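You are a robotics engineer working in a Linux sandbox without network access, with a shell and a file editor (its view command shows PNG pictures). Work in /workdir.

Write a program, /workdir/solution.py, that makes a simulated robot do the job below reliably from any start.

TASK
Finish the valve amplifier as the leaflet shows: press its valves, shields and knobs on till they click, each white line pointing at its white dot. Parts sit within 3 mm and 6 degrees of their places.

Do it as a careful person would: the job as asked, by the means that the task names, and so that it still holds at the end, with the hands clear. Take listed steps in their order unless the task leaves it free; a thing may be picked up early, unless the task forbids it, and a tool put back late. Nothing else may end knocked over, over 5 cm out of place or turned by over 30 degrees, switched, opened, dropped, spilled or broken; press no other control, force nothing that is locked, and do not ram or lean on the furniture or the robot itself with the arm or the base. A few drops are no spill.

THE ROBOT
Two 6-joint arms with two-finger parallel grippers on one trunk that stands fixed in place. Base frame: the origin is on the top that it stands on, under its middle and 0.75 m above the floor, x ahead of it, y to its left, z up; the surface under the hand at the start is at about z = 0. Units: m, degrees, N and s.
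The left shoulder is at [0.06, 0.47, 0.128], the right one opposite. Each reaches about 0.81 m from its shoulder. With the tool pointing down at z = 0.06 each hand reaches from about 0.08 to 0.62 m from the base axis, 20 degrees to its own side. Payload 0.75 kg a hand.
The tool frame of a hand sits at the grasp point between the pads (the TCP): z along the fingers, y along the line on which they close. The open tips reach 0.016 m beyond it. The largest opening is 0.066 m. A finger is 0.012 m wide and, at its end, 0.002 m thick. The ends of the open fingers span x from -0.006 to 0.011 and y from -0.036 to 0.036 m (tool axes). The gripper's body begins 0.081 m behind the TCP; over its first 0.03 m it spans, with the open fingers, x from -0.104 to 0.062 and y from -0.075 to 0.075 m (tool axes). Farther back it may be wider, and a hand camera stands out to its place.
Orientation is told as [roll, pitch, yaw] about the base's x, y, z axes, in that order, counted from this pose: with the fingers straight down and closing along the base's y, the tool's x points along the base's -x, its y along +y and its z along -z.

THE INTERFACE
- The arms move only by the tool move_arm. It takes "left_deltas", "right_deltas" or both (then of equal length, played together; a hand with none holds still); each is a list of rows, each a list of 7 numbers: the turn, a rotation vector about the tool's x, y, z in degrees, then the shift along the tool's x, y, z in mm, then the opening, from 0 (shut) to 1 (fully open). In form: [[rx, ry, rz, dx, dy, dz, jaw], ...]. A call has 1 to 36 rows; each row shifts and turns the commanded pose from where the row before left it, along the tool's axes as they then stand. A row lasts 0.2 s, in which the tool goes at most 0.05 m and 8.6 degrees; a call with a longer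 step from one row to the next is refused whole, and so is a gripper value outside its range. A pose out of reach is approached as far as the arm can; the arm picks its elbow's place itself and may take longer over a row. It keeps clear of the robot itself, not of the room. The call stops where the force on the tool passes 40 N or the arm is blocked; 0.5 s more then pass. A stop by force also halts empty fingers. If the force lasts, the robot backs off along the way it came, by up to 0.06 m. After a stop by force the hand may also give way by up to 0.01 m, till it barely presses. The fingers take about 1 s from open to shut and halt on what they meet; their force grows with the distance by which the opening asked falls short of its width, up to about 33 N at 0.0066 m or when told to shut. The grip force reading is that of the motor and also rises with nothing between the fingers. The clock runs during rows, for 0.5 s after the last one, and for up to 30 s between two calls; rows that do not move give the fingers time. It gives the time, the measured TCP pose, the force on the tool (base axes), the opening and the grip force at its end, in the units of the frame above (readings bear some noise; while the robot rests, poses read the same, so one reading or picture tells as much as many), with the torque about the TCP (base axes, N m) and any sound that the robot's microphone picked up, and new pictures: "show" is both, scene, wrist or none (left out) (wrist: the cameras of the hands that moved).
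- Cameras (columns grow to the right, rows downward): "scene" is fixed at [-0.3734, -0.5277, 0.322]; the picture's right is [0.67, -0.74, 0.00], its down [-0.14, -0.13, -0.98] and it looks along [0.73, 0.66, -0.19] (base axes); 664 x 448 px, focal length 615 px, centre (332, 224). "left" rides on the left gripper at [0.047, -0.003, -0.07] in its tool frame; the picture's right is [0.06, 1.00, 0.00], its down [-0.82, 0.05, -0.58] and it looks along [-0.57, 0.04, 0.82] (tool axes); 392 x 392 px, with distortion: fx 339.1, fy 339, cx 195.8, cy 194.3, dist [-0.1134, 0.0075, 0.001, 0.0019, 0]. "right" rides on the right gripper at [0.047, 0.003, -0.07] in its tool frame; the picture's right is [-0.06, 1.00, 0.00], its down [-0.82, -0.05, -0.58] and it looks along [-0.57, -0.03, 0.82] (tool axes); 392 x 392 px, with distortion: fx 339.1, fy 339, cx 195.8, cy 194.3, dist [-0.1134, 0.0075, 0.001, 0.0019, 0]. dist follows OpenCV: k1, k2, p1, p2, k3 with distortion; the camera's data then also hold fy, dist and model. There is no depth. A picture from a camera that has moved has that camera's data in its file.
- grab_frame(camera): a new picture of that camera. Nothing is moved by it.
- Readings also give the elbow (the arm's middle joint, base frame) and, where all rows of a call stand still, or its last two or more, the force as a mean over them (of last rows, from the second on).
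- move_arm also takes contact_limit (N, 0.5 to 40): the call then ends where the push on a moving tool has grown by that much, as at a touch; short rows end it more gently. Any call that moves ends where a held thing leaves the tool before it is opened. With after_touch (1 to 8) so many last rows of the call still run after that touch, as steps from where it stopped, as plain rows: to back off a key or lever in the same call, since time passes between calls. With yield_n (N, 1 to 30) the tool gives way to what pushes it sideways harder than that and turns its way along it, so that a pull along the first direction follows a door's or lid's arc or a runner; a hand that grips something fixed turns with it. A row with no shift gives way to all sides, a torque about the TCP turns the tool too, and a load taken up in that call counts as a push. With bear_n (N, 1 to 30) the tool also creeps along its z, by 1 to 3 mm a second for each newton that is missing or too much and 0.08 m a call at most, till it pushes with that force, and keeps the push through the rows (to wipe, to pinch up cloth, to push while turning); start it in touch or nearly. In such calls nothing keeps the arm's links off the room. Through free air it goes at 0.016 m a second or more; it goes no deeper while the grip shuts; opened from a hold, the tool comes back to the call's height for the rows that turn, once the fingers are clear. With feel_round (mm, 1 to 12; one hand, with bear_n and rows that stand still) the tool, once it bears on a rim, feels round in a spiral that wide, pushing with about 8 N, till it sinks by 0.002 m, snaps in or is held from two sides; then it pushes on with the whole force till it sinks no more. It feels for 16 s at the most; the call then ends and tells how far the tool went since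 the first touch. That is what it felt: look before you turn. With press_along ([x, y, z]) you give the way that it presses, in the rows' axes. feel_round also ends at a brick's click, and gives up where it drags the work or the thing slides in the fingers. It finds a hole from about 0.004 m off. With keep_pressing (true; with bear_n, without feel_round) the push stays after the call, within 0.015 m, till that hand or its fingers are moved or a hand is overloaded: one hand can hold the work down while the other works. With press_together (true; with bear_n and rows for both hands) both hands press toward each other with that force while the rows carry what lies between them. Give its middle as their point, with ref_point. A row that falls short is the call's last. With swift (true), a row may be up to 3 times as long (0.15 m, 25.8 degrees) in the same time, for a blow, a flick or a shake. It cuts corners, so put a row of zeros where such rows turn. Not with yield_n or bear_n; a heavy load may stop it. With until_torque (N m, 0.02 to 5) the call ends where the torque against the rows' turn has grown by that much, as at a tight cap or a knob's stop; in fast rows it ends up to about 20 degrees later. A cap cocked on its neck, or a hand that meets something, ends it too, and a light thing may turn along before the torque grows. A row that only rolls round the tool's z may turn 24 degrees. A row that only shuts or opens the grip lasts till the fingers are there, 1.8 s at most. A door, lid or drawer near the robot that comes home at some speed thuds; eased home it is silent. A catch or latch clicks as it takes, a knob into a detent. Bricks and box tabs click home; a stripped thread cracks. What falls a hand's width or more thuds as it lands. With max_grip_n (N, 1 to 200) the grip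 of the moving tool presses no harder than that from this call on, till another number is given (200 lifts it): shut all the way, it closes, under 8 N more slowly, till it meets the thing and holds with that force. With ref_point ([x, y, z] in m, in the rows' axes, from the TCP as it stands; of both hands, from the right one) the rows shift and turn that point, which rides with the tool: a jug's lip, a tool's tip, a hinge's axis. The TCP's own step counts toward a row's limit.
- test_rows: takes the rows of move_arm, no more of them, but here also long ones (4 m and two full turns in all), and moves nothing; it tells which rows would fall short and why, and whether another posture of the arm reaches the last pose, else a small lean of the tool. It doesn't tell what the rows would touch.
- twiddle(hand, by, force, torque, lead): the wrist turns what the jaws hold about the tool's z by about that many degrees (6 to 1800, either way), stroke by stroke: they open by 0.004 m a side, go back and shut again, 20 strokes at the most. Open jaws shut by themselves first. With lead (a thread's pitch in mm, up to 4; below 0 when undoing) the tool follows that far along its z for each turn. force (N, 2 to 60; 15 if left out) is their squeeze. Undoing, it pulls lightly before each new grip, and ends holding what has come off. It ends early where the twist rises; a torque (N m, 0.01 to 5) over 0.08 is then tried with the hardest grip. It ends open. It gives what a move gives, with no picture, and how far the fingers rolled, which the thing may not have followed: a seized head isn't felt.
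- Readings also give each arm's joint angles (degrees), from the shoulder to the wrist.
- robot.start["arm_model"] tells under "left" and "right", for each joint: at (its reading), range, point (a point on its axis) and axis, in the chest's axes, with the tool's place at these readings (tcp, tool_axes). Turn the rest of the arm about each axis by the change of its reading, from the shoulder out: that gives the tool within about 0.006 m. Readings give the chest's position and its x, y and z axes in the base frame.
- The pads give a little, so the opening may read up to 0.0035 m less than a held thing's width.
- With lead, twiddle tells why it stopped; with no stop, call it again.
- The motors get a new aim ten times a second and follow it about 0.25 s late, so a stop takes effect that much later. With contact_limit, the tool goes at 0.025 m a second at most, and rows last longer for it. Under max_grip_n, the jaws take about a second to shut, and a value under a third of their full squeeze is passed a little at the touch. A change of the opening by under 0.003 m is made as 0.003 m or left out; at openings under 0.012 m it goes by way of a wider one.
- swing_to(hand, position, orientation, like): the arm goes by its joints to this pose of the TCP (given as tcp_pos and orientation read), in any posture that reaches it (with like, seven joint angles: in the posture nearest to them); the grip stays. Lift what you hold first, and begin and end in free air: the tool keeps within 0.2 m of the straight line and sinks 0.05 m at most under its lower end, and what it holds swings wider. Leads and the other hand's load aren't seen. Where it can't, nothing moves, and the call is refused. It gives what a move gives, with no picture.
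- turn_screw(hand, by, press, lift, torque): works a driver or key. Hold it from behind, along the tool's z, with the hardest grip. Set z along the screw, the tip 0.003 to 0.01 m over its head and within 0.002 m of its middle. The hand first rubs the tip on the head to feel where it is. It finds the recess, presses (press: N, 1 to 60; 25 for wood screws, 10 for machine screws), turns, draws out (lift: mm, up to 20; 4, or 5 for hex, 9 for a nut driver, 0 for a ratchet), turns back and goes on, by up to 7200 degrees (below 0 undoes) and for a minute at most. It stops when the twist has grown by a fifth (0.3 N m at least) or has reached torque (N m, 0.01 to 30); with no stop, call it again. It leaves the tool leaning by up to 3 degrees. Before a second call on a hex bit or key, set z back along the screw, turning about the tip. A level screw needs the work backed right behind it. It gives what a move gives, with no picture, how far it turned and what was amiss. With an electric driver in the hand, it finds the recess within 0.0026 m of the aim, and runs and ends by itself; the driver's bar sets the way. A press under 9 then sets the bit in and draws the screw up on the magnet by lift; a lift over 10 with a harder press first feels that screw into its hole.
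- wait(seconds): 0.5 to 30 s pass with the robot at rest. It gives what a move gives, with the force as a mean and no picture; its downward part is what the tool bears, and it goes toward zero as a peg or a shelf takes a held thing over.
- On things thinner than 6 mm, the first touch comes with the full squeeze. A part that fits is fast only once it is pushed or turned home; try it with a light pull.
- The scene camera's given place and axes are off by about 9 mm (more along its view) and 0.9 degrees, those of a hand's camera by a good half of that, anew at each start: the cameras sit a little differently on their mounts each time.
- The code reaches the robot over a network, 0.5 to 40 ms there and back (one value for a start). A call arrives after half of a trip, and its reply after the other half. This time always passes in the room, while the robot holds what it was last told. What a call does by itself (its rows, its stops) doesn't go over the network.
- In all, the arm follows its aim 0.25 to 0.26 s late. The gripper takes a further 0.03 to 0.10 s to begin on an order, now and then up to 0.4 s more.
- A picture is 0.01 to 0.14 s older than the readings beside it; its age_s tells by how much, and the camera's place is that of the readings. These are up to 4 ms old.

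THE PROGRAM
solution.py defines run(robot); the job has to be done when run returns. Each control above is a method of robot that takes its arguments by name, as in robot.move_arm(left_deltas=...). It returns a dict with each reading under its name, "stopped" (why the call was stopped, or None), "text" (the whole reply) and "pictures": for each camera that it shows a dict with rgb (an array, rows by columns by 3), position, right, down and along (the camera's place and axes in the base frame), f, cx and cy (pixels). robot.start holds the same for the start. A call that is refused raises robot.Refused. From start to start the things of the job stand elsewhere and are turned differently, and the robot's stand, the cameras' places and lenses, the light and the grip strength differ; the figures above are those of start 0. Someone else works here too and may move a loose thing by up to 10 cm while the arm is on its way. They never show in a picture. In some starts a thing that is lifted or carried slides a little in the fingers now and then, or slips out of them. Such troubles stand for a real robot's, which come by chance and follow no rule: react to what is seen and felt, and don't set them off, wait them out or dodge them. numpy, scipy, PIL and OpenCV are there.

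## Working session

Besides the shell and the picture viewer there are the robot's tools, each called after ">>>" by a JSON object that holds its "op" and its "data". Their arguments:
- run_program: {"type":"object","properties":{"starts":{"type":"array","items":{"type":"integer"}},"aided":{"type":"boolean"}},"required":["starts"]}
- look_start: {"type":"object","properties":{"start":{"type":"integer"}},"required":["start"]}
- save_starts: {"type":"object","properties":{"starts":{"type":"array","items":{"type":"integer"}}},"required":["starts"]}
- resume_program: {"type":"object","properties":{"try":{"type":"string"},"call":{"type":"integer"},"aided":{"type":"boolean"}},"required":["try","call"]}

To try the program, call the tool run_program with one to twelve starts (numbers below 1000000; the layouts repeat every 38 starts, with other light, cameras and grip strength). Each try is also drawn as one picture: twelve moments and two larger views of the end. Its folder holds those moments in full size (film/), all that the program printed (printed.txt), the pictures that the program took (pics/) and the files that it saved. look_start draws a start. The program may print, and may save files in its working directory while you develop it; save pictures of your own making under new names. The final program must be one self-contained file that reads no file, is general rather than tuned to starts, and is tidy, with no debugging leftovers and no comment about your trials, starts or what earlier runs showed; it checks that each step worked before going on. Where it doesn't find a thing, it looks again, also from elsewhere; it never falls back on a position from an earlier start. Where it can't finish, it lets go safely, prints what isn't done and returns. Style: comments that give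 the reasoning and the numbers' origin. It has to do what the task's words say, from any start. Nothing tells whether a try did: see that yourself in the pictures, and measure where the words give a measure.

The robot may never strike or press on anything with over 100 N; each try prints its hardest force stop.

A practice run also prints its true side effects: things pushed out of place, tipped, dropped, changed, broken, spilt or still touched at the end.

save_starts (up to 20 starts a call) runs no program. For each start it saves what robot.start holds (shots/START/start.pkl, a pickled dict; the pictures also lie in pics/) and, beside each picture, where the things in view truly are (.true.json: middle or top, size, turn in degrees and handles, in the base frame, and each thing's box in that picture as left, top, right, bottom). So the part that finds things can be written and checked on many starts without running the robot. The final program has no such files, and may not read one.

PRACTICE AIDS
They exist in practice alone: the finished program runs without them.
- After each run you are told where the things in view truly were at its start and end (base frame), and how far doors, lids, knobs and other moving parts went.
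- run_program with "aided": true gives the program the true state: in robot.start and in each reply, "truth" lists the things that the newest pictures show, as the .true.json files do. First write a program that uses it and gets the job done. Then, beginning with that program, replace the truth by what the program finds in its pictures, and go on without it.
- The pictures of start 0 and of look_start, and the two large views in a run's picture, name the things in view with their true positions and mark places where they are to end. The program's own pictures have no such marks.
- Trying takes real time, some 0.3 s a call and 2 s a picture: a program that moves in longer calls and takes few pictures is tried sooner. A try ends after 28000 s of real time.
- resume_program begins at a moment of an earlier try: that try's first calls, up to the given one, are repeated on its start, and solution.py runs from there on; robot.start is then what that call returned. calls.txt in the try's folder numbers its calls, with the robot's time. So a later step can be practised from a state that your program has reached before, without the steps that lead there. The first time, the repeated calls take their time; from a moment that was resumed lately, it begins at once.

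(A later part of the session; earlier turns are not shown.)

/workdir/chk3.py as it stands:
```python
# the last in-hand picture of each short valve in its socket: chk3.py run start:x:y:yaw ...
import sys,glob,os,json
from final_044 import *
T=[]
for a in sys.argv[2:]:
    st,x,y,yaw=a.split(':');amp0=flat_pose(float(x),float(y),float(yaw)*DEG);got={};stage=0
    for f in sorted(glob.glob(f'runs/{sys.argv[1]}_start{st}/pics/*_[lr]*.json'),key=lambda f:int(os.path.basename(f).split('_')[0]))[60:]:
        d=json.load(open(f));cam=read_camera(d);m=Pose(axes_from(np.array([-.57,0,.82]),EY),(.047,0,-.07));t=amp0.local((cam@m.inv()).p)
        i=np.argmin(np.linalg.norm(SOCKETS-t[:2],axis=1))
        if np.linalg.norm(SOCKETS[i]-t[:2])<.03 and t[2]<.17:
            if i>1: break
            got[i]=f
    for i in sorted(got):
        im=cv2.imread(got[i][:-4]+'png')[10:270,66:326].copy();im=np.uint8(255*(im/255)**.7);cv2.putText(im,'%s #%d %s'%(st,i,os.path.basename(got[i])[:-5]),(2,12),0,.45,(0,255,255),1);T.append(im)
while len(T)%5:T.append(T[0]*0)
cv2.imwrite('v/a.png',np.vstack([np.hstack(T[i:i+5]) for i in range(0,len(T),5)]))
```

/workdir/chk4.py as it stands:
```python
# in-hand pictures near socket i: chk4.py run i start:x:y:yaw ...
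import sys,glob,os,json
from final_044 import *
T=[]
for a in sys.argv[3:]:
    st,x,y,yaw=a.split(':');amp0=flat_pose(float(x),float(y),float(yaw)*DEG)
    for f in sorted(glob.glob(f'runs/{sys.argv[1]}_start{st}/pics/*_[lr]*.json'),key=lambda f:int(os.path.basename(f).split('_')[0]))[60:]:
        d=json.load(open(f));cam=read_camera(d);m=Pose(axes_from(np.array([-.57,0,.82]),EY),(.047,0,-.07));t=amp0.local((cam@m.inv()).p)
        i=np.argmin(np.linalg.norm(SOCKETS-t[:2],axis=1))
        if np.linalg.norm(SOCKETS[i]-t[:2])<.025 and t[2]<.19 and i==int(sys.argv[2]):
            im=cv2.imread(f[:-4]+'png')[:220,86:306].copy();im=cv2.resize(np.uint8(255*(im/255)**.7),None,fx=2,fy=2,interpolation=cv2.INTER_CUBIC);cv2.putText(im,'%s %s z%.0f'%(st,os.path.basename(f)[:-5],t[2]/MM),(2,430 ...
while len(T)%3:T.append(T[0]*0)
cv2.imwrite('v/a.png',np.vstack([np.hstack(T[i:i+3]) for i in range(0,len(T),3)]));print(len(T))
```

>>> {"op": "run_program", "data": {"starts": [261,262,263,264,265,266,267,268,269,270,271,272]}}

```text
start 261: the program ran to its end; ended at 1869 s after 896 calls; force stops 0; side effects: none; picture: runs/050_start261/film.png
truly, at the start (base frame, m): valve amplifier middle [0.299, 0.068, 0.051], turned -91.0 degrees; short valve middle [0.26, 0.296, 0.045], turned -90.0 degrees; short valve middle [0.205, 0.265, 0.02], turned -172.0 degrees; tall valve middle [0.33, 0.296, 0.058], turned -90.0 degrees; tall valve middle [0.33, 0.234, 0.058], turned -90.0 degrees; valve shield middle [0.316, -0.119, 0.026], turned 162.0 degrees; valve shield middle [0.333, -0.201, 0.026], turned 152.0 degrees; pointer knob middle [0.217, -0.088, 0.009], turned -42.0 degrees; pointer knob middle [0.262, -0.186, 0.017], turned -93.0 degrees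; pointer knob middle [0.213, -0.222, 0.017], turned -77.0 degrees; valve board middle [0.295, 0.265, 0.012], turned -90.0 degrees; knob board middle [0.258, -0.171, 0.004], turned -77.0 degrees; amplifier leaflet middle [0.574, 0.146, 0.133], turned -87.0 degrees; red plug middle [0.262, -0.291, 0.007], turned 90.0 degrees; red patch lead middle [0.391, -0.312, 0.003]; red plug middle [0.262, -0.333, 0.007], turned 90.0 degrees
truly, at the end (base frame, m): valve amplifier middle [0.299, 0.068, 0.051], turned -91.0 degrees; short valve middle [0.298, 0.143, 0.086], turned -87.0 degrees; short valve middle [0.297, 0.093, 0.086], turned -91.0 degrees; tall valve middle [0.296, -0.007, 0.099], turned -92.0 degrees; tall valve middle [0.297, 0.042, 0.099], turned -91.0 degrees; valve shield middle [0.298, 0.143, 0.088], turned 75.0 degrees; valve shield middle [0.297, 0.093, 0.088], turned -59.0 degrees; pointer knob middle [0.24, 0.13, 0.061], turned -92.0 degrees; pointer knob middle [0.239, 0.006, 0.061], turned -91.0 degrees; pointer knob middle [0.239, 0.068, 0.061], turned -90.0 degrees; synthesizer tune knob middle [0.358, -0.496, 0.064], turned to 135.0 degrees (shut 0.0, open 270.0); synthesizer speed knob middle [0.358, -0.552, 0.064], turned to 135.0 degrees (shut 0.0, open 270.0); synthesizer decay knob middle [0.358, -0.608, 0.064], turned to 135.0 degrees (shut 0.0, open 270.0); patch synthesizer middle [0.302, -0.58, 0.029], turned -90.0 degrees; orange t-shirt middle [0.385, 0.519, 0.034], its own corners (two of the hem, then the upper outer ends) [[0.464, 0.523, 0.001], [0.394, 0.511, 0.001], [0.331, 0.614, 0.001], [0.438, 0.457, 0.001]], the middle of its top edge [0.304, 0.531, 0.01], 17% lying open; green plug middle [0.262, -0.416, 0.007], turned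 90.0 degrees
truly, parts that move: synthesizer speed knob turns from 0 (shut) to 270 (open) degrees: 135 at the start, 135 to 135 on the way, 135 at the end; synthesizer decay knob turns from 0 (shut) to 270 (open) degrees: 135 at the start, 135 to 135 on the way, 135 at the end; synthesizer level knob turns from 0 (shut) to 270 (open) degrees: 135 at the start, 135 to 135 on the way, 135 at the end; synthesizer tune knob turns from 0 (shut) to 270 (open) degrees: 135 at the start, 135 to 135 on the way, 135 at the end
Setback: a fitted part has popped out.

start 262: the program ran to its end; ended at 1859 s after 904 calls; force stops 0; side effects: none; picture: runs/050_start262/film.png
truly, at the start (base frame, m): valve amplifier middle [0.307, 0.073, 0.051], turned -10.0 degrees; short valve middle [0.26, 0.296, 0.045], turned -90.0 degrees; short valve middle [0.26, 0.234, 0.045], turned -90.0 degrees; tall valve middle [0.431, 0.329, 0.015], turned -169.0 degrees; tall valve middle [0.33, 0.234, 0.058], turned -90.0 degrees; valve shield middle [0.325, -0.119, 0.046], turned -93.0 degrees; valve shield middle [0.291, -0.206, 0.027], turned 121.0 degrees; pointer knob middle [0.221, -0.107, 0.017], turned -93.0 degrees; pointer knob middle [0.272, -0.098, 0.017], turned -92.0 degrees; pointer knob middle [0.217, -0.187, 0.017], turned -93.0 degrees; knob board middle [0.274, -0.15, 0.004], turned -93.0 degrees; valve board middle [0.295, 0.265, 0.012], turned -90.0 degrees; orange t-shirt middle [0.385, 0.519, 0.034], its own corners (two of the hem, then the upper outer ends) [[0.464, 0.523, 0.001], [0.394, 0.511, 0.001], [0.331, 0.614, 0.001], [0.438, 0.457, 0.001]], the middle of its top edge [0.304, 0.531, 0.01], 17% lying open; amplifier leaflet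 middle [0.592, -0.04, 0.133], turned -83.0 degrees; red plug middle [0.262, -0.291, 0.007], turned 90.0 degrees; red patch lead middle [0.391, -0.312, 0.003]
truly, at the end (base frame, m): valve amplifier middle [0.307, 0.073, 0.051], turned -10.0 degrees; short valve middle [0.233, 0.084, 0.086], turned -10.0 degrees; short valve middle [0.282, 0.076, 0.086], turned -11.0 degrees; tall valve middle [0.381, 0.059, 0.099], turned -11.0 degrees; tall valve middle [0.332, 0.067, 0.099], turned -10.0 degrees; valve shield middle [0.282, 0.076, 0.088], turned -73.0 degrees; valve shield middle [0.233, 0.084, 0.088], turned -111.0 degrees; pointer knob middle [0.297, 0.014, 0.061], turned -9.0 degrees; pointer knob middle [0.358, 0.004, 0.061], turned -9.0 degrees; pointer knob middle [0.236, 0.025, 0.061], turned -9.0 degrees; synthesizer tune knob middle [0.358, -0.496, 0.064], turned to 135.0 degrees (shut 0.0, open 270.0); synthesizer speed knob middle [0.358, -0.552, 0.064], turned to 135.0 degrees (shut 0.0, open 270.0); synthesizer decay knob middle [0.358, -0.608, 0.064], turned to 135.0 degrees (shut 0.0, open 270.0); patch synthesizer middle [0.302, -0.58, 0.029], turned -90.0 degrees; green plug middle [0.262, -0.416, 0.007], turned 90.0 degrees; green plug middle [0.262, -0.374, 0.007], turned 90.0 degrees
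truly, parts that move: synthesizer tune knob turns from 0 (shut) to 270 (open) degrees: 135 at the start, 135 to 135 on the way, 135 at the end; synthesizer speed knob turns from 0 (shut) to 270 (open) degrees: 135 at the start, 135 to 135 on the way, 135 at the end; synthesizer decay knob turns from 0 (shut) to 270 (open) degrees: 135 at the start, 135 to 135 on the way, 135 at the end
Setback: a tall valve has slipped out.

start 263: the program ran to its end; ended at 1821 s after 869 calls; force stops 0; side effects: none; picture: runs/050_start263/film.png
truly, at the start (base frame, m): valve amplifier middle [0.305, 0.05, 0.051], turned -90.0 degrees; short valve middle [0.26, 0.296, 0.045], turned -90.0 degrees; short valve middle [0.22, 0.182, 0.015], turned -91.0 degrees; tall valve middle [0.33, 0.296, 0.058], turned -90.0 degrees; tall valve middle [0.33, 0.234, 0.058], turned -90.0 degrees; valve shield middle [0.324, -0.108, 0.026], turned -163.0 degrees; valve shield middle [0.367, -0.222, 0.026], turned -178.0 degrees; pointer knob middle [0.248, -0.158, 0.017], turned 103.0 degrees; pointer knob middle [0.29, -0.163, 0.017], turned -94.0 degrees; pointer knob middle [0.257, -0.203, 0.017], turned 142.0 degrees; knob board middle [0.302, -0.164, 0.004], turned -94.0 degrees; amplifier leaflet middle [0.544, 0.143, 0.133], turned -82.0 degrees; valve board middle [0.295, 0.265, 0.012], turned -90.0 degrees; red plug middle [0.262, -0.291, 0.007], turned 90.0 degrees; red patch lead middle [0.391, -0.312, 0.003]
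truly, at the end (base frame, m): valve amplifier middle [0.305, 0.05, 0.051], turned -90.0 degrees; short valve middle [0.303, 0.125, 0.086], turned -90.0 degrees; short valve middle [0.303, 0.075, 0.086], turned -89.0 degrees; tall valve middle [0.303, 0.024, 0.099], turned -89.0 degrees; tall valve middle [0.303, -0.025, 0.099], turned -92.0 degrees; valve shield middle [0.303, 0.125, 0.088], turned -93.0 degrees; valve shield middle [0.303, 0.075, 0.088], turned -104.0 degrees; pointer knob middle [0.245, 0.112, 0.061], turned -90.0 degrees; pointer knob middle [0.245, 0.05, 0.061], turned -90.0 degrees; pointer knob middle [0.245, -0.012, 0.061], turned -90.0 degrees; synthesizer tune knob middle [0.358, -0.496, 0.064], turned to 135.0 degrees (shut 0.0, open 270.0); synthesizer speed knob middle [0.358, -0.552, 0.064], turned to 135.0 degrees (shut 0.0, open 270.0); synthesizer decay knob middle [0.358, -0.608, 0.064], turned to 135.0 degrees (shut 0.0, open 270.0); orange t-shirt middle [0.385, 0.519, 0.034], its own corners (two of the hem, then the upper outer ends) [[0.464, 0.523, 0.001], [0.394, 0.511, 0.001], [0.331, 0.614, 0.001], [0.438, 0.457, 0.001]], the middle of its top edge [0.304, 0.531, 0.01], 17% lying open; patch synthesizer middle [0.302, -0.58, 0.029], turned -90.0 degrees; green plug middle [0.262, -0.416, 0.007], turned 90.0 degrees
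truly, parts that move: synthesizer tune knob turns from 0 (shut) to 270 (open) degrees: 135 at the start, 135 to 135 on the way, 135 at the end; synthesizer speed knob turns from 0 (shut) to 270 (open) degrees: 135 at the start, 135 to 135 on the way, 135 at the end; synthesizer decay knob turns from 0 (shut) to 270 (open) degrees: 135 at the start, 135 to 135 on the way, 135 at the end

start 264: the program ran to its end; ended at 1835 s after 883 calls; force stops 0; side effects: none; picture: runs/050_start264/film.png
truly, at the start (base frame, m): valve amplifier middle [0.305, 0.163, 0.051], turned -85.0 degrees; short valve middle [0.242, 0.448, 0.015], turned 100.0 degrees; short valve middle [0.261, 0.333, 0.045], turned -92.0 degrees; tall valve middle [0.335, 0.503, 0.015], turned -101.0 degrees; tall valve middle [0.331, 0.331, 0.058], turned -92.0 degrees; valve shield middle [0.34, -0.014, 0.046], turned -85.0 degrees; valve shield middle [0.461, -0.058, 0.018], turned -173.0 degrees; pointer knob middle [0.235, -0.016, 0.017], turned -85.0 degrees; pointer knob middle [0.295, -0.025, 0.017], turned 32.0 degrees; pointer knob middle [0.265, -0.101, 0.017], turned 28.0 degrees; synthesizer speed knob middle [0.358, -0.452, 0.064], turned to 135.0 degrees (shut 0.0, open 270.0); synthesizer decay knob middle [0.358, -0.508, 0.064], turned to 135.0 degrees (shut 0.0, open 270.0); synthesizer tune knob middle [0.358, -0.396, 0.064], turned to 135.0 degrees (shut 0.0, open 270.0); synthesizer level knob middle [0.358, -0.564, 0.064], turned to 135.0 degrees (shut 0.0, open 270.0); patch synthesizer middle [0.302, -0.48, 0.029], turned -90.0 degrees; green patch lead middle [0.391, -0.295, 0.003]
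truly, at the end (base frame, m): valve amplifier middle [0.305, 0.163, 0.051], turned -85.0 degrees; tall valve middle [0.31, 0.089, 0.099], turned -86.0 degrees; tall valve middle [0.306, 0.137, 0.099], turned -85.0 degrees; valve shield middle [0.301, 0.188, 0.088], turned 67.0 degrees; valve shield middle [0.297, 0.238, 0.088], turned -137.0 degrees; pointer knob middle [0.241, 0.22, 0.061], turned -85.0 degrees; pointer knob middle [0.251, 0.097, 0.061], turned -85.0 degrees; pointer knob middle [0.246, 0.159, 0.061], turned -84.0 degrees; synthesizer speed knob middle [0.358, -0.452, 0.064], turned to 135.0 degrees (shut 0.0, open 270.0); synthesizer decay knob middle [0.358, -0.508, 0.064], turned to 135.0 degrees (shut 0.0, open 270.0); synthesizer tune knob middle [0.358, -0.396, 0.064], turned to 135.0 degrees (shut 0.0, open 270.0); synthesizer level knob middle [0.358, -0.564, 0.064], turned to 135.0 degrees (shut 0.0, open 270.0); patch synthesizer middle [0.302, -0.48, 0.029], turned -90.0 degrees; valve board middle [0.297, 0.363, 0.012], turned -92.0 degrees; orange t-shirt middle [0.385, 0.619, 0.034], its own corners (two of the hem, then the upper outer ends) [[0.464, 0.623, 0.001], [0.394, 0.611, 0.001], [0.331, 0.714, 0.001], [0.438, 0.557, 0.001]], the middle of its top edge [0.304, 0.631, 0.01], 17% lying open; green plug middle [0.262, -0.316, 0.007], turned 90.0 degrees
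truly, parts that move: synthesizer speed knob turns from 0 (shut) to 270 (open) degrees: 135 at the start, 135 to 135 on the way, 135 at the end; synthesizer decay knob turns from 0 (shut) to 270 (open) degrees: 135 at the start, 135 to 135 on the way, 135 at the end; synthesizer tune knob turns from 0 (shut) to 270 (open) degrees: 135 at the start, 135 to 135 on the way, 135 at the end; synthesizer level knob turns from 0 (shut) to 270 (open) degrees: 135 at the start, 135 to 135 on the way, 135 at the end

start 265: the program ran to its end; ended at 1603 s after 765 calls; force stops 0; side effects: none; picture: runs/050_start265/film.png
truly, at the start (base frame, m): valve amplifier middle [0.337, 0.037, 0.051], turned -91.0 degrees; short valve middle [0.26, 0.296, 0.045], turned -90.0 degrees; short valve middle [0.26, 0.234, 0.045], turned -90.0 degrees; tall valve middle [0.33, 0.296, 0.058], turned -90.0 degrees; tall valve middle [0.441, 0.244, 0.015], turned -179.0 degrees; valve shield middle [0.345, -0.128, 0.046], turned -90.0 degrees; valve shield middle [0.372, -0.21, 0.027], turned 67.0 degrees; pointer knob middle [0.24, -0.122, 0.017], turned -90.0 degrees; pointer knob middle [0.26, -0.165, 0.017], turned -13.0 degrees; pointer knob middle [0.241, -0.214, 0.017], turned 92.0 degrees; knob board middle [0.295, -0.162, 0.004], turned -90.0 degrees; valve board middle [0.295, 0.265, 0.012], turned -90.0 degrees; red plug middle [0.262, -0.291, 0.007], turned 90.0 degrees; amplifier leaflet middle [0.573, 0.076, 0.133], turned -94.0 degrees; red patch lead middle [0.391, -0.312, 0.003]; red plug middle [0.262, -0.333, 0.007], turned 90.0 degrees
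truly, at the end (base frame, m): valve amplifier middle [0.337, 0.037, 0.051], turned -91.0 degrees; short valve middle [0.335, 0.062, 0.086], turned -91.0 degrees; short valve middle [0.336, 0.112, 0.086], turned -90.0 degrees; tall valve middle [0.334, 0.011, 0.099], turned -90.0 degrees; tall valve middle [0.333, -0.038, 0.099], turned -91.0 degrees; valve shield middle [0.335, 0.062, 0.088], turned -178.0 degrees; valve shield middle [0.336, 0.112, 0.088], turned -132.0 degrees; pointer knob middle [0.278, 0.1, 0.061], turned -92.0 degrees; pointer knob middle [0.277, 0.038, 0.061], turned -91.0 degrees; pointer knob middle [0.276, -0.024, 0.061], turned -91.0 degrees; synthesizer tune knob middle [0.358, -0.496, 0.064], turned to 135.0 degrees (shut 0.0, open 270.0); synthesizer speed knob middle [0.358, -0.552, 0.064], turned to 135.0 degrees (shut 0.0, open 270.0); synthesizer decay knob middle [0.358, -0.608, 0.064], turned to 135.0 degrees (shut 0.0, open 270.0); patch synthesizer middle [0.302, -0.58, 0.029], turned -90.0 degrees; green plug middle [0.262, -0.416, 0.007], turned 90.0 degrees; orange t-shirt middle [0.385, 0.519, 0.034], its own corners (two of the hem, then the upper outer ends) [[0.464, 0.523, 0.001], [0.394, 0.511, 0.001], [0.331, 0.614, 0.001], [0.438, 0.457, 0.001]], the middle of its top edge [0.304, 0.531, 0.01], 17% lying open
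truly, parts that move: synthesizer tune knob turns from 0 (shut) to 270 (open) degrees: 135 at the start, 135 to 135 on the way, 135 at the end; synthesizer speed knob turns from 0 (shut) to 270 (open) degrees: 135 at the start, 135 to 135 on the way, 135 at the end; synthesizer decay knob turns from 0 (shut) to 270 (open) degrees: 135 at the start, 135 to 135 on the way, 135 at the end

start 266: the program ran to its end; ended at 1920 s after 939 calls; force stops 0; side effects: none; picture: runs/050_start266/film.png
truly, at the start (base frame, m): valve amplifier middle [0.272, 0.054, 0.051], turned -92.0 degrees; short valve middle [0.186, 0.321, 0.015], turned 172.0 degrees; short valve middle [0.268, 0.238, 0.045], turned -95.0 degrees; tall valve middle [0.36, 0.426, 0.015], turned -106.0 degrees; tall valve middle [0.338, 0.232, 0.058], turned -95.0 degrees; valve shield middle [0.337, -0.159, 0.027], turned 156.0 degrees; valve shield middle [0.352, -0.262, 0.019], turned -90.0 degrees; pointer knob middle [0.207, -0.119, 0.017], turned -117.0 degrees; pointer knob middle [0.257, -0.117, 0.017], turned -168.0 degrees; pointer knob middle [0.223, -0.233, 0.017], turned -47.0 degrees; knob board middle [0.274, -0.167, 0.004], turned -86.0 degrees; amplifier leaflet middle [0.541, -0.011, 0.133], turned -92.0 degrees; valve board middle [0.306, 0.266, 0.012], turned -95.0 degrees; red patch lead middle [0.391, -0.312, 0.003]; red plug middle [0.262, -0.333, 0.007], turned 90.0 degrees; green plug middle [0.262, -0.374, 0.007], turned 90.0 degrees
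truly, at the end (base frame, m): valve amplifier middle [0.272, 0.054, 0.051], turned -92.0 degrees; short valve middle [0.271, 0.079, 0.086], turned -92.0 degrees; short valve middle [0.273, 0.129, 0.086], turned -92.0 degrees; tall valve middle [0.267, -0.021, 0.099], turned -90.0 degrees; tall valve middle [0.269, 0.028, 0.099], turned -92.0 degrees; valve shield middle [0.271, 0.079, 0.088], turned 103.0 degrees; valve shield middle [0.273, 0.129, 0.088], turned 8.0 degrees; pointer knob middle [0.212, 0.056, 0.061], turned -92.0 degrees; pointer knob middle [0.209, -0.006, 0.061], turned -93.0 degrees; pointer knob middle [0.214, 0.118, 0.061], turned -92.0 degrees; synthesizer tune knob middle [0.358, -0.496, 0.064], turned to 135.0 degrees (shut 0.0, open 270.0); synthesizer speed knob middle [0.358, -0.552, 0.064], turned to 135.0 degrees (shut 0.0, open 270.0); synthesizer decay knob middle [0.358, -0.608, 0.064], turned to 135.0 degrees (shut 0.0, open 270.0); patch synthesizer middle [0.302, -0.58, 0.029], turned -90.0 degrees; orange t-shirt middle [0.385, 0.519, 0.034], its own corners (two of the hem, then the upper outer ends) [[0.464, 0.523, 0.001], [0.394, 0.511, 0.001], [0.331, 0.614, 0.001], [0.438, 0.457, 0.001]], the middle of its top edge [0.304, 0.531, 0.01], 17% lying open; green plug middle [0.262, -0.416, 0.007], turned 90.0 degrees
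truly, parts that move: synthesizer tune knob turns from 0 (shut) to 270 (open) degrees: 135 at the start, 135 to 135 on the way, 135 at the end; synthesizer speed knob turns from 0 (shut) to 270 (open) degrees: 135 at the start, 135 to 135 on the way, 135 at the end; synthesizer decay knob turns from 0 (shut) to 270 (open) degrees: 135 at the start, 135 to 135 on the way, 135 at the end

start 267: the program ran to its end; ended at 2606 s after 1255 calls; force stops 0; side effects: none; picture: runs/050_start267/film.png
truly, at the start (base frame, m): valve amplifier middle [0.305, 0.05, 0.051], turned -90.0 degrees; short valve middle [0.218, 0.381, 0.015], turned 97.0 degrees; short valve middle [0.279, 0.188, 0.015], turned -82.0 degrees; tall valve middle [0.33, 0.296, 0.058], turned -90.0 degrees; tall valve middle [0.345, 0.18, 0.049], turned 75.0 degrees; valve shield middle [0.373, -0.127, 0.026], turned 3.0 degrees; valve shield middle [0.319, -0.218, 0.027], turned 65.0 degrees; pointer knob middle [0.232, -0.122, 0.017], turned -92.0 degrees; pointer knob middle [0.285, -0.084, 0.011], turned 177.0 degrees; pointer knob middle [0.207, -0.188, 0.017], turned -43.0 degrees; knob board middle [0.286, -0.163, 0.004], turned -92.0 degrees; valve board middle [0.295, 0.265, 0.012], turned -90.0 degrees; red plug middle [0.262, -0.291, 0.007], turned 90.0 degrees; amplifier leaflet middle [0.574, 0.167, 0.133], turned -87.0 degrees; red patch lead middle [0.392, -0.312, 0.003]; red plug middle [0.262, -0.333, 0.007], turned 90.0 degrees
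truly, at the end (base frame, m): valve amplifier middle [0.305, 0.05, 0.051], turned -90.0 degrees; short valve middle [0.303, 0.075, 0.086], turned -90.0 degrees; short valve middle [0.303, 0.125, 0.086], turned -91.0 degrees; tall valve middle [0.303, 0.024, 0.099], turned -90.0 degrees; tall valve middle [0.303, -0.025, 0.099], turned -91.0 degrees; valve shield middle [0.303, 0.125, 0.088], turned -85.0 degrees; valve shield middle [0.303, 0.075, 0.088], turned -136.0 degrees; pointer knob middle [0.245, 0.112, 0.061], turned -91.0 degrees; pointer knob middle [0.245, -0.012, 0.061], turned -90.0 degrees; pointer knob middle [0.245, 0.05, 0.061], turned -91.0 degrees; synthesizer tune knob middle [0.358, -0.496, 0.064], turned to 135.0 degrees (shut 0.0, open 270.0); synthesizer speed knob middle [0.358, -0.552, 0.064], turned to 135.0 degrees (shut 0.0, open 270.0); synthesizer decay knob middle [0.358, -0.608, 0.064], turned to 135.0 degrees (shut 0.0, open 270.0); patch synthesizer middle [0.302, -0.58, 0.029], turned -90.0 degrees; orange t-shirt middle [0.384, 0.519, 0.034], its own corners (two of the hem, then the upper outer ends) [[0.464, 0.523, 0.001], [0.393, 0.511, 0.001], [0.331, 0.614, 0.001], [0.438, 0.458, 0.001]], the middle of its top edge [0.304, 0.531, 0.01], 17% lying open; green plug middle [0.262, -0.416, 0.007], turned 90.0 degrees
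truly, parts that move: synthesizer tune knob turns from 0 (shut) to 270 (open) degrees: 135 at the start, 135 to 135 on the way, 135 at the end; synthesizer speed knob turns from 0 (shut) to 270 (open) degrees: 135 at the start, 135 to 135 on the way, 135 at the end; synthesizer decay knob turns from 0 (shut) to 270 (open) degrees: 135 at the start, 135 to 135 on the way, 135 at the end
Setback: a knob is not where it was.

start 268: the program ran to its end; ended at 2518 s after 1203 calls; force stops 0; side effects: none; picture: runs/050_start268/film.png
truly, at the start (base frame, m): valve amplifier middle [0.313, 0.022, 0.051], turned -180.0 degrees; short valve middle [0.242, 0.382, 0.015], turned 179.0 degrees; short valve middle [0.255, 0.185, 0.02], turned -49.0 degrees; tall valve middle [0.471, 0.342, 0.015], turned 5.0 degrees; tall valve middle [0.366, 0.129, 0.015], turned 90.0 degrees; valve shield middle [0.345, -0.128, 0.046], turned -90.0 degrees; valve shield middle [0.323, -0.192, 0.027], turned 87.0 degrees; pointer knob middle [0.198, -0.164, 0.011], turned -89.0 degrees; pointer knob middle [0.283, -0.146, 0.017], turned 170.0 degrees; pointer knob middle [0.262, -0.198, 0.017], turned 89.0 degrees; knob board middle [0.295, -0.162, 0.004], turned -90.0 degrees; valve board middle [0.295, 0.265, 0.012], turned -90.0 degrees; red patch lead middle [0.392, -0.312, 0.003]; amplifier leaflet middle [0.578, 0.03, 0.133], turned -84.0 degrees; orange t-shirt middle [0.384, 0.519, 0.034], its own corners (two of the hem, then the upper outer ends) [[0.464, 0.523, 0.001], [0.393, 0.511, 0.001], [0.331, 0.614, 0.001], [0.438, 0.458, 0.001]], the middle of its top edge [0.304, 0.531, 0.01], 17% lying open
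truly, at the end (base frame, m): valve amplifier middle [0.313, 0.022, 0.051], turned -180.0 degrees; short valve middle [0.388, 0.024, 0.086], turned -179.0 degrees; short valve middle [0.338, 0.024, 0.086], turned -179.0 degrees; tall valve middle [0.287, 0.023, 0.099], turned -179.0 degrees; tall valve middle [0.238, 0.023, 0.099], turned -178.0 degrees; valve shield middle [0.338, 0.024, 0.088], turned 106.0 degrees; valve shield middle [0.388, 0.024, 0.088], turned -60.0 degrees; pointer knob middle [0.251, 0.081, 0.061], turned -179.0 degrees; pointer knob middle [0.313, 0.082, 0.061], turned -177.0 degrees; pointer knob middle [0.375, 0.082, 0.061], turned -179.0 degrees; synthesizer tune knob middle [0.358, -0.496, 0.064], turned to 135.0 degrees (shut 0.0, open 270.0); synthesizer speed knob middle [0.358, -0.552, 0.064], turned to 135.0 degrees (shut 0.0, open 270.0); synthesizer decay knob middle [0.358, -0.608, 0.064], turned to 135.0 degrees (shut 0.0, open 270.0); patch synthesizer middle [0.302, -0.58, 0.029], turned -90.0 degrees; orange t-shirt middle [0.384, 0.519, 0.034], its own corners (two of the hem, then the upper outer ends) [[0.464, 0.523, 0.001], [0.393, 0.511, 0.001], [0.331, 0.614, 0.001], [0.438, 0.458, 0.001]], the middle of its top edge [0.304, 0.531, 0.01], 17% lying open; green plug middle [0.262, -0.416, 0.007], turned 90.0 degrees
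truly, parts that move: synthesizer tune knob turns from 0 (shut) to 270 (open) degrees: 135 at the start, 135 to 135 on the way, 135 at the end; synthesizer level knob turns from 0 (shut) to 270 (open) degrees: 135 at the start, 135 to 135 on the way, 135 at the end; synthesizer speed knob turns from 0 (shut) to 270 (open) degrees: 135 at the start, 135 to 135 on the way, 135 at the end; synthesizer decay knob turns from 0 (shut) to 270 (open) degrees: 135 at the start, 135 to 135 on the way, 135 at the end

start 269: the program ran to its end; ended at 1923 s after 981 calls; force stops 0; side effects: none; picture: runs/050_start269/film.png
truly, at the start (base frame, m): valve amplifier middle [0.345, 0.069, 0.051], turned -87.0 degrees; short valve middle [0.26, 0.296, 0.045], turned -90.0 degrees; short valve middle [0.26, 0.234, 0.045], turned -90.0 degrees; tall valve middle [0.354, 0.359, 0.015], turned 82.0 degrees; tall valve middle [0.33, 0.234, 0.058], turned -90.0 degrees; valve shield middle [0.348, -0.112, 0.046], turned -81.0 degrees; valve shield middle [0.321, -0.174, 0.027], turned -58.0 degrees; pointer knob middle [0.244, -0.123, 0.017], turned -81.0 degrees; pointer knob middle [0.286, -0.069, 0.011], turned -7.0 degrees; pointer knob middle [0.24, -0.202, 0.017], turned -161.0 degrees; valve board middle [0.295, 0.265, 0.012], turned -90.0 degrees; knob board middle [0.304, -0.153, 0.004], turned -81.0 degrees; amplifier leaflet middle [0.584, -0.002, 0.133], turned -97.0 degrees; red plug middle [0.262, -0.291, 0.007], turned 90.0 degrees; red patch lead middle [0.392, -0.312, 0.003]; orange t-shirt middle [0.384, 0.519, 0.034], its own corners (two of the hem, then the upper outer ends) [[0.464, 0.523, 0.001], [0.393, 0.511, 0.001], [0.331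, 0.614, 0.001], [0.438, 0.458, 0.001]], the middle of its top edge [0.304, 0.531, 0.01], 17% lying open
truly, at the end (base frame, m): valve amplifier middle [0.345, 0.069, 0.051], turned -87.0 degrees; short valve middle [0.339, 0.144, 0.086], turned -86.0 degrees; tall valve middle [0.347, -0.006, 0.099], turned -87.0 degrees; tall valve middle [0.345, 0.043, 0.099], turned -86.0 degrees; valve shield middle [0.342, 0.094, 0.088], turned -77.0 degrees; valve shield middle [0.339, 0.144, 0.088], turned -120.0 degrees; pointer knob middle [0.282, 0.127, 0.061], turned -87.0 degrees; pointer knob middle [0.289, 0.004, 0.061], turned -87.0 degrees; pointer knob middle [0.285, 0.066, 0.061], turned -87.0 degrees; synthesizer tune knob middle [0.358, -0.496, 0.064], turned to 135.0 degrees (shut 0.0, open 270.0); synthesizer speed knob middle [0.358, -0.552, 0.064], turned to 135.0 degrees (shut 0.0, open 270.0); synthesizer decay knob middle [0.358, -0.608, 0.064], turned to 135.0 degrees (shut 0.0, open 270.0); patch synthesizer middle [0.302, -0.58, 0.029], turned -90.0 degrees; orange t-shirt middle [0.384, 0.519, 0.034], its own corners (two of the hem, then the upper outer ends) [[0.464, 0.523, 0.001], [0.393, 0.511, 0.001], [0.331, 0.614, 0.001], [0.438, 0.458, 0.001]], the middle of its top edge [0.304, 0.531, 0.01], 17% lying open; green plug middle [0.262, -0.416, 0.007], turned 90.0 degrees; green plug middle [0.262, -0.374, 0.007], turned 90.0 degrees
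truly, parts that move: synthesizer tune knob turns from 0 (shut) to 270 (open) degrees: 135 at the start, 135 to 135 on the way, 135 at the end; synthesizer speed knob turns from 0 (shut) to 270 (open) degrees: 135 at the start, 135 to 135 on the way, 135 at the end; synthesizer decay knob turns from 0 (shut) to 270 (open) degrees: 135 at the start, 135 to 135 on the way, 135 at the end
Setback: a tall valve has slid so that it can't be brought to its place.
Setback: a tall valve has slid so that it can't be brought to its place.

start 270: the program ran to its end; ended at 1400 s after 719 calls; force stops 0; side effects: none; picture: runs/050_start270/film.png
truly, at the start (base frame, m): valve amplifier middle [0.306, 0.058, 0.051], turned -19.0 degrees; short valve middle [0.26, 0.296, 0.045], turned -90.0 degrees; short valve middle [0.26, 0.234, 0.045], turned -90.0 degrees; tall valve middle [0.33, 0.296, 0.058], turned -90.0 degrees; tall valve middle [0.33, 0.234, 0.058], turned -90.0 degrees; valve shield middle [0.361, -0.161, 0.046], turned -94.0 degrees; valve shield middle [0.356, -0.229, 0.046], turned -94.0 degrees; pointer knob middle [0.237, -0.163, 0.017], turned 163.0 degrees; pointer knob middle [0.297, -0.191, 0.017], turned -94.0 degrees; pointer knob middle [0.205, -0.204, 0.011], turned 89.0 degrees; knob board middle [0.309, -0.192, 0.004], turned -94.0 degrees; valve board middle [0.295, 0.265, 0.012], turned -90.0 degrees; red plug middle [0.262, -0.291, 0.007], turned 90.0 degrees; red patch lead middle [0.392, -0.312, 0.003]; amplifier leaflet middle [0.595, 0.032, 0.133], turned -85.0 degrees; orange t-shirt middle [0.384, 0.519, 0.034], its own corners (two of the hem, then the upper outer ends) [[0.464, 0.523, 0.001], [0.393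, 0.511, 0.001], [0.331, 0.614, 0.001], [0.438, 0.458, 0.001]], the middle of its top edge [0.304, 0.531, 0.01], 17% lying open
truly, at the end (base frame, m): valve amplifier middle [0.306, 0.058, 0.051], turned -19.0 degrees; short valve middle [0.282, 0.065, 0.086], turned -19.0 degrees; short valve middle [0.234, 0.081, 0.086], turned -19.0 degrees; tall valve middle [0.33, 0.048, 0.099], turned -20.0 degrees; tall valve middle [0.376, 0.032, 0.099], turned -20.0 degrees; valve shield middle [0.282, 0.065, 0.088], turned -115.0 degrees; valve shield middle [0.234, 0.081, 0.088], turned -114.0 degrees; pointer knob middle [0.286, 0.002, 0.061], turned -20.0 degrees; pointer knob middle [0.228, 0.022, 0.061], turned -19.0 degrees; pointer knob middle [0.345, -0.019, 0.061], turned -19.0 degrees; synthesizer tune knob middle [0.358, -0.496, 0.064], turned to 135.0 degrees (shut 0.0, open 270.0); synthesizer speed knob middle [0.358, -0.552, 0.064], turned to 135.0 degrees (shut 0.0, open 270.0); synthesizer decay knob middle [0.358, -0.608, 0.064], turned to 135.0 degrees (shut 0.0, open 270.0); patch synthesizer middle [0.302, -0.58, 0.029], turned -90.0 degrees; green plug middle [0.262, -0.416, 0.007], turned 90.0 degrees; green plug middle [0.262, -0.374, 0.007], turned 90.0 degrees
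truly, parts that move: synthesizer tune knob turns from 0 (shut) to 270 (open) degrees: 135 at the start, 135 to 135 on the way, 135 at the end; synthesizer speed knob turns from 0 (shut) to 270 (open) degrees: 135 at the start, 135 to 135 on the way, 135 at the end; synthesizer decay knob turns from 0 (shut) to 270 (open) degrees: 135 at the start, 135 to 135 on the way, 135 at the end

start 271: the program ran to its end; ended at 3152 s after 1500 calls; force stops 0; side effects: none; picture: runs/050_start271/film.png
truly, at the start (base frame, m): valve amplifier middle [0.305, 0.05, 0.051], turned -90.0 degrees; short valve middle [0.164, 0.228, 0.015], turned 87.0 degrees; short valve middle [0.241, 0.178, 0.015], turned -87.0 degrees; tall valve middle [0.362, 0.342, 0.015], turned -120.0 degrees; tall valve middle [0.392, 0.195, 0.015], turned -61.0 degrees; valve shield middle [0.366, -0.134, 0.026], turned 115.0 degrees; valve shield middle [0.347, -0.24, 0.024], turned -157.0 degrees; pointer knob middle [0.205, -0.102, 0.013], turned -86.0 degrees; pointer knob middle [0.283, -0.074, 0.011], turned -170.0 degrees; pointer knob middle [0.193, -0.219, 0.011], turned 88.0 degrees; knob board middle [0.295, -0.162, 0.004], turned -90.0 degrees; red plug middle [0.262, -0.291, 0.007], turned 90.0 degrees; valve board middle [0.295, 0.265, 0.012], turned -90.0 degrees; red patch lead middle [0.392, -0.312, 0.003]; red plug middle [0.262, -0.333, 0.007], turned 90.0 degrees; amplifier leaflet middle [0.589, 0.115, 0.133], turned -91.0 degrees
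truly, at the end (base frame, m): valve amplifier middle [0.305, 0.05, 0.051], turned -90.0 degrees; short valve middle [0.303, 0.075, 0.086], turned -89.0 degrees; short valve middle [0.303, 0.125, 0.086], turned -89.0 degrees; tall valve middle [0.303, -0.025, 0.099], turned -89.0 degrees; tall valve middle [0.303, 0.024, 0.099], turned -89.0 degrees; valve shield middle [0.303, 0.125, 0.088], turned 178.0 degrees; valve shield middle [0.303, 0.075, 0.088], turned -103.0 degrees; pointer knob middle [0.245, 0.112, 0.061], turned -90.0 degrees; pointer knob middle [0.245, -0.012, 0.061], turned -90.0 degrees; pointer knob middle [0.245, 0.05, 0.061], turned -90.0 degrees; synthesizer tune knob middle [0.358, -0.496, 0.064], turned to 135.0 degrees (shut 0.0, open 270.0); synthesizer speed knob middle [0.358, -0.552, 0.064], turned to 135.0 degrees (shut 0.0, open 270.0); synthesizer decay knob middle [0.358, -0.608, 0.064], turned to 135.0 degrees (shut 0.0, open 270.0); patch synthesizer middle [0.302, -0.58, 0.029], turned -90.0 degrees; green plug middle [0.262, -0.416, 0.007], turned 90.0 degrees; orange t-shirt middle [0.384, 0.519, 0.034], its own corners (two of the hem, then the upper outer ends) [[0.464, 0.523, 0.001], [0.393, 0.511, 0.001], [0.331, 0.614, 0.001], [0.438, 0.458, 0.001]], the middle of its top edge [0.304, 0.531, 0.01], 17% lying open
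truly, parts that move: synthesizer tune knob turns from 0 (shut) to 270 (open) degrees: 135 at the start, 135 to 135 on the way, 135 at the end; synthesizer speed knob turns from 0 (shut) to 270 (open) degrees: 135 at the start, 135 to 135 on the way, 135 at the end; synthesizer decay knob turns from 0 (shut) to 270 (open) degrees: 135 at the start, 135 to 135 on the way, 135 at the end; synthesizer level knob turns from 0 (shut) to 270 (open) degrees: 135 at the start, 135 to 135 on the way, 135 at the end

start 272: the program ran to its end; ended at 1829 s after 871 calls; force stops 0; side effects: none; picture: runs/050_start272/film.png
truly, at the start (base frame, m): valve amplifier middle [0.279, 0.046, 0.051], turned 5.0 degrees; short valve middle [0.268, 0.345, 0.015], turned 75.0 degrees; short valve middle [0.26, 0.234, 0.045], turned -90.0 degrees; tall valve middle [0.319, 0.376, 0.015], turned -173.0 degrees; tall valve middle [0.443, 0.262, 0.015], turned -179.0 degrees; valve shield middle [0.355, -0.142, 0.027], turned 135.0 degrees; valve shield middle [0.314, -0.27, 0.018], turned -93.0 degrees; pointer knob middle [0.256, -0.106, 0.017], turned 92.0 degrees; pointer knob middle [0.28, -0.151, 0.017], turned 38.0 degrees; pointer knob middle [0.24, -0.202, 0.017], turned -90.0 degrees; valve board middle [0.295, 0.265, 0.012], turned -90.0 degrees; knob board middle [0.295, -0.162, 0.004], turned -90.0 degrees; amplifier leaflet middle [0.553, 0.028, 0.133], turned -90.0 degrees; red patch lead middle [0.392, -0.312, 0.003]; red plug middle [0.262, -0.333, 0.007], turned 90.0 degrees; green plug middle [0.262, -0.374, 0.007], turned 90.0 degrees
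truly, at the end (base frame, m): valve amplifier middle [0.279, 0.046, 0.051], turned 5.0 degrees; short valve middle [0.254, 0.042, 0.086], turned 5.0 degrees; short valve middle [0.204, 0.038, 0.086], turned 5.0 degrees; tall valve middle [0.354, 0.051, 0.099], turned 4.0 degrees; tall valve middle [0.305, 0.047, 0.099], turned 4.0 degrees; valve shield middle [0.204, 0.038, 0.088], turned 124.0 degrees; valve shield middle [0.254, 0.042, 0.088], turned 5.0 degrees; pointer knob middle [0.346, -0.008, 0.061], turned 5.0 degrees; pointer knob middle [0.222, -0.019, 0.061], turned 5.0 degrees; pointer knob middle [0.284, -0.013, 0.061], turned 5.0 degrees; synthesizer tune knob middle [0.358, -0.496, 0.064], turned to 135.0 degrees (shut 0.0, open 270.0); synthesizer speed knob middle [0.358, -0.552, 0.064], turned to 135.0 degrees (shut 0.0, open 270.0); synthesizer decay knob middle [0.358, -0.608, 0.064], turned to 135.0 degrees (shut 0.0, open 270.0); patch synthesizer middle [0.302, -0.58, 0.029], turned -90.0 degrees; orange t-shirt middle [0.384, 0.519, 0.034], its own corners (two of the hem, then the upper outer ends) [[0.464, 0.523, 0.001], [0.393, 0.511, 0.001], [0.331, 0.614, 0.001], [0.438, 0.458, 0.001]], the middle of its top edge [0.304, 0.531, 0.01], 17% lying open; green plug middle [0.262, -0.416, 0.007], turned 90.0 degrees
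truly, parts that move: synthesizer tune knob turns from 0 (shut) to 270 (open) degrees: 135 at the start, 135 to 135 on the way, 135 at the end; synthesizer speed knob turns from 0 (shut) to 270 (open) degrees: 135 at the start, 135 to 135 on the way, 135 at the end; synthesizer decay knob turns from 0 (shut) to 270 (open) degrees: 135 at the start, 135 to 135 on the way, 135 at the end
```

```bash
cd /workdir && export OMP_NUM_THREADS=1 && python3 chk3.py 050 264:.305:.163:-85 269:.345:.069:-87 261:.299:.068:-91 && cp v/a.png v/b.png; ls runs/050_start261; cat runs/050_start261/printed.txt; grep -n "pops\|snaps" src/a_base.py
```

```text
calls.txt
film
film.png
pics
printed.txt
solution.py
Setback: a fitted part has popped out.
245:        self.robot, self.reply, self.snaps, self.pops = robot, robot.start, 0, 0
252:        self.snaps += heard.count("snap")
253:        self.pops += heard.count("pop")
```

View /workdir/v/b.png

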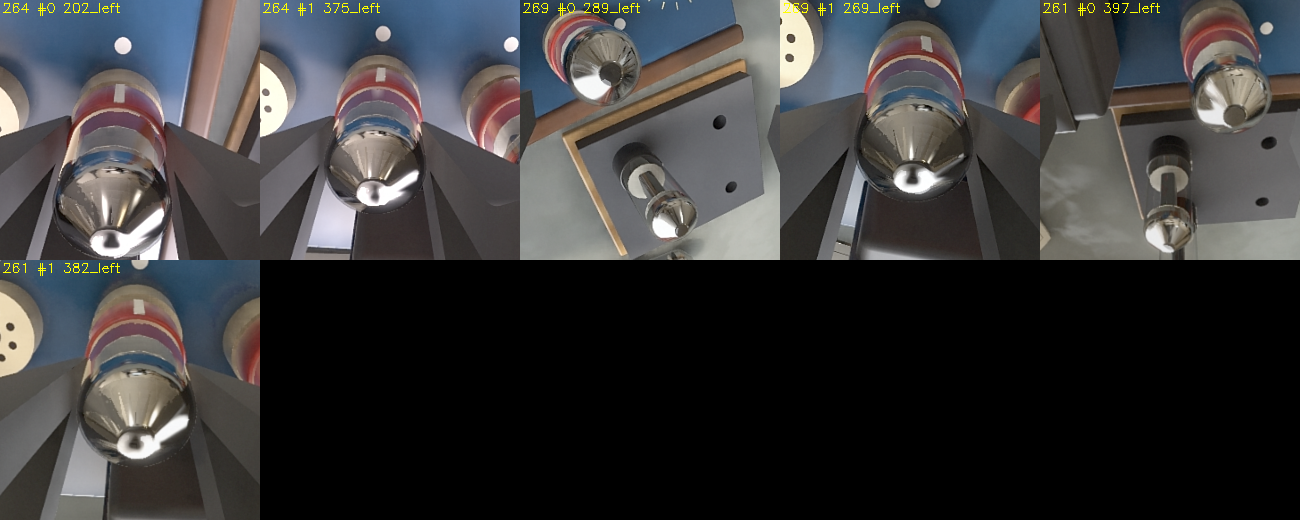

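```bash
cd /workdir && export OMP_NUM_THREADS=1 && python3 chk4.py 050 0 261:.299:.068:-91 && python3 -c "
import cv2,numpy as np
a=cv2.imread('v/a.png');print(a.shape);cv2.imwrite('v/a.png',cv2.resize(a,None,fx=.7,fy=.7,interpolation=cv2.INTER_AREA))"; sed -n 240,260p src/a_base.py
```

```text
6
(880, 1320, 3)
    """Sends moves to the robot and keeps its latest readings. Rows count from the commanded pose, which
    the robot doesn't report, so that is tracked here. It also counts how often a part has been heard to
    snap home and to pop out again."""

    def __init__(self, robot):
        self.robot, self.reply, self.snaps, self.pops = robot, robot.start, 0, 0
        self.arms = {side: Arm(side, robot.start) for side in SIDES}
        for arm in self.arms.values():
            self.take_command(arm)

    def receive(self, reply):
        self.reply, heard = reply, str(reply.get("heard", ""))
        self.snaps += heard.count("snap")
        self.pops += heard.count("pop")

    def joints(self, arm):
        """The TCP reading is finer than the joint readings, so it is used wherever both agree."""
        coarse = np.delete(self.reply[arm.side + "_joint angles"], 2) * DEG
        change = wrapped(arm.solve(read_tool(self.reply, arm.side), NO_ERRORS) - coarse)
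        return coarse + change if np.abs(change).max() < 1 * DEG else coarse
```

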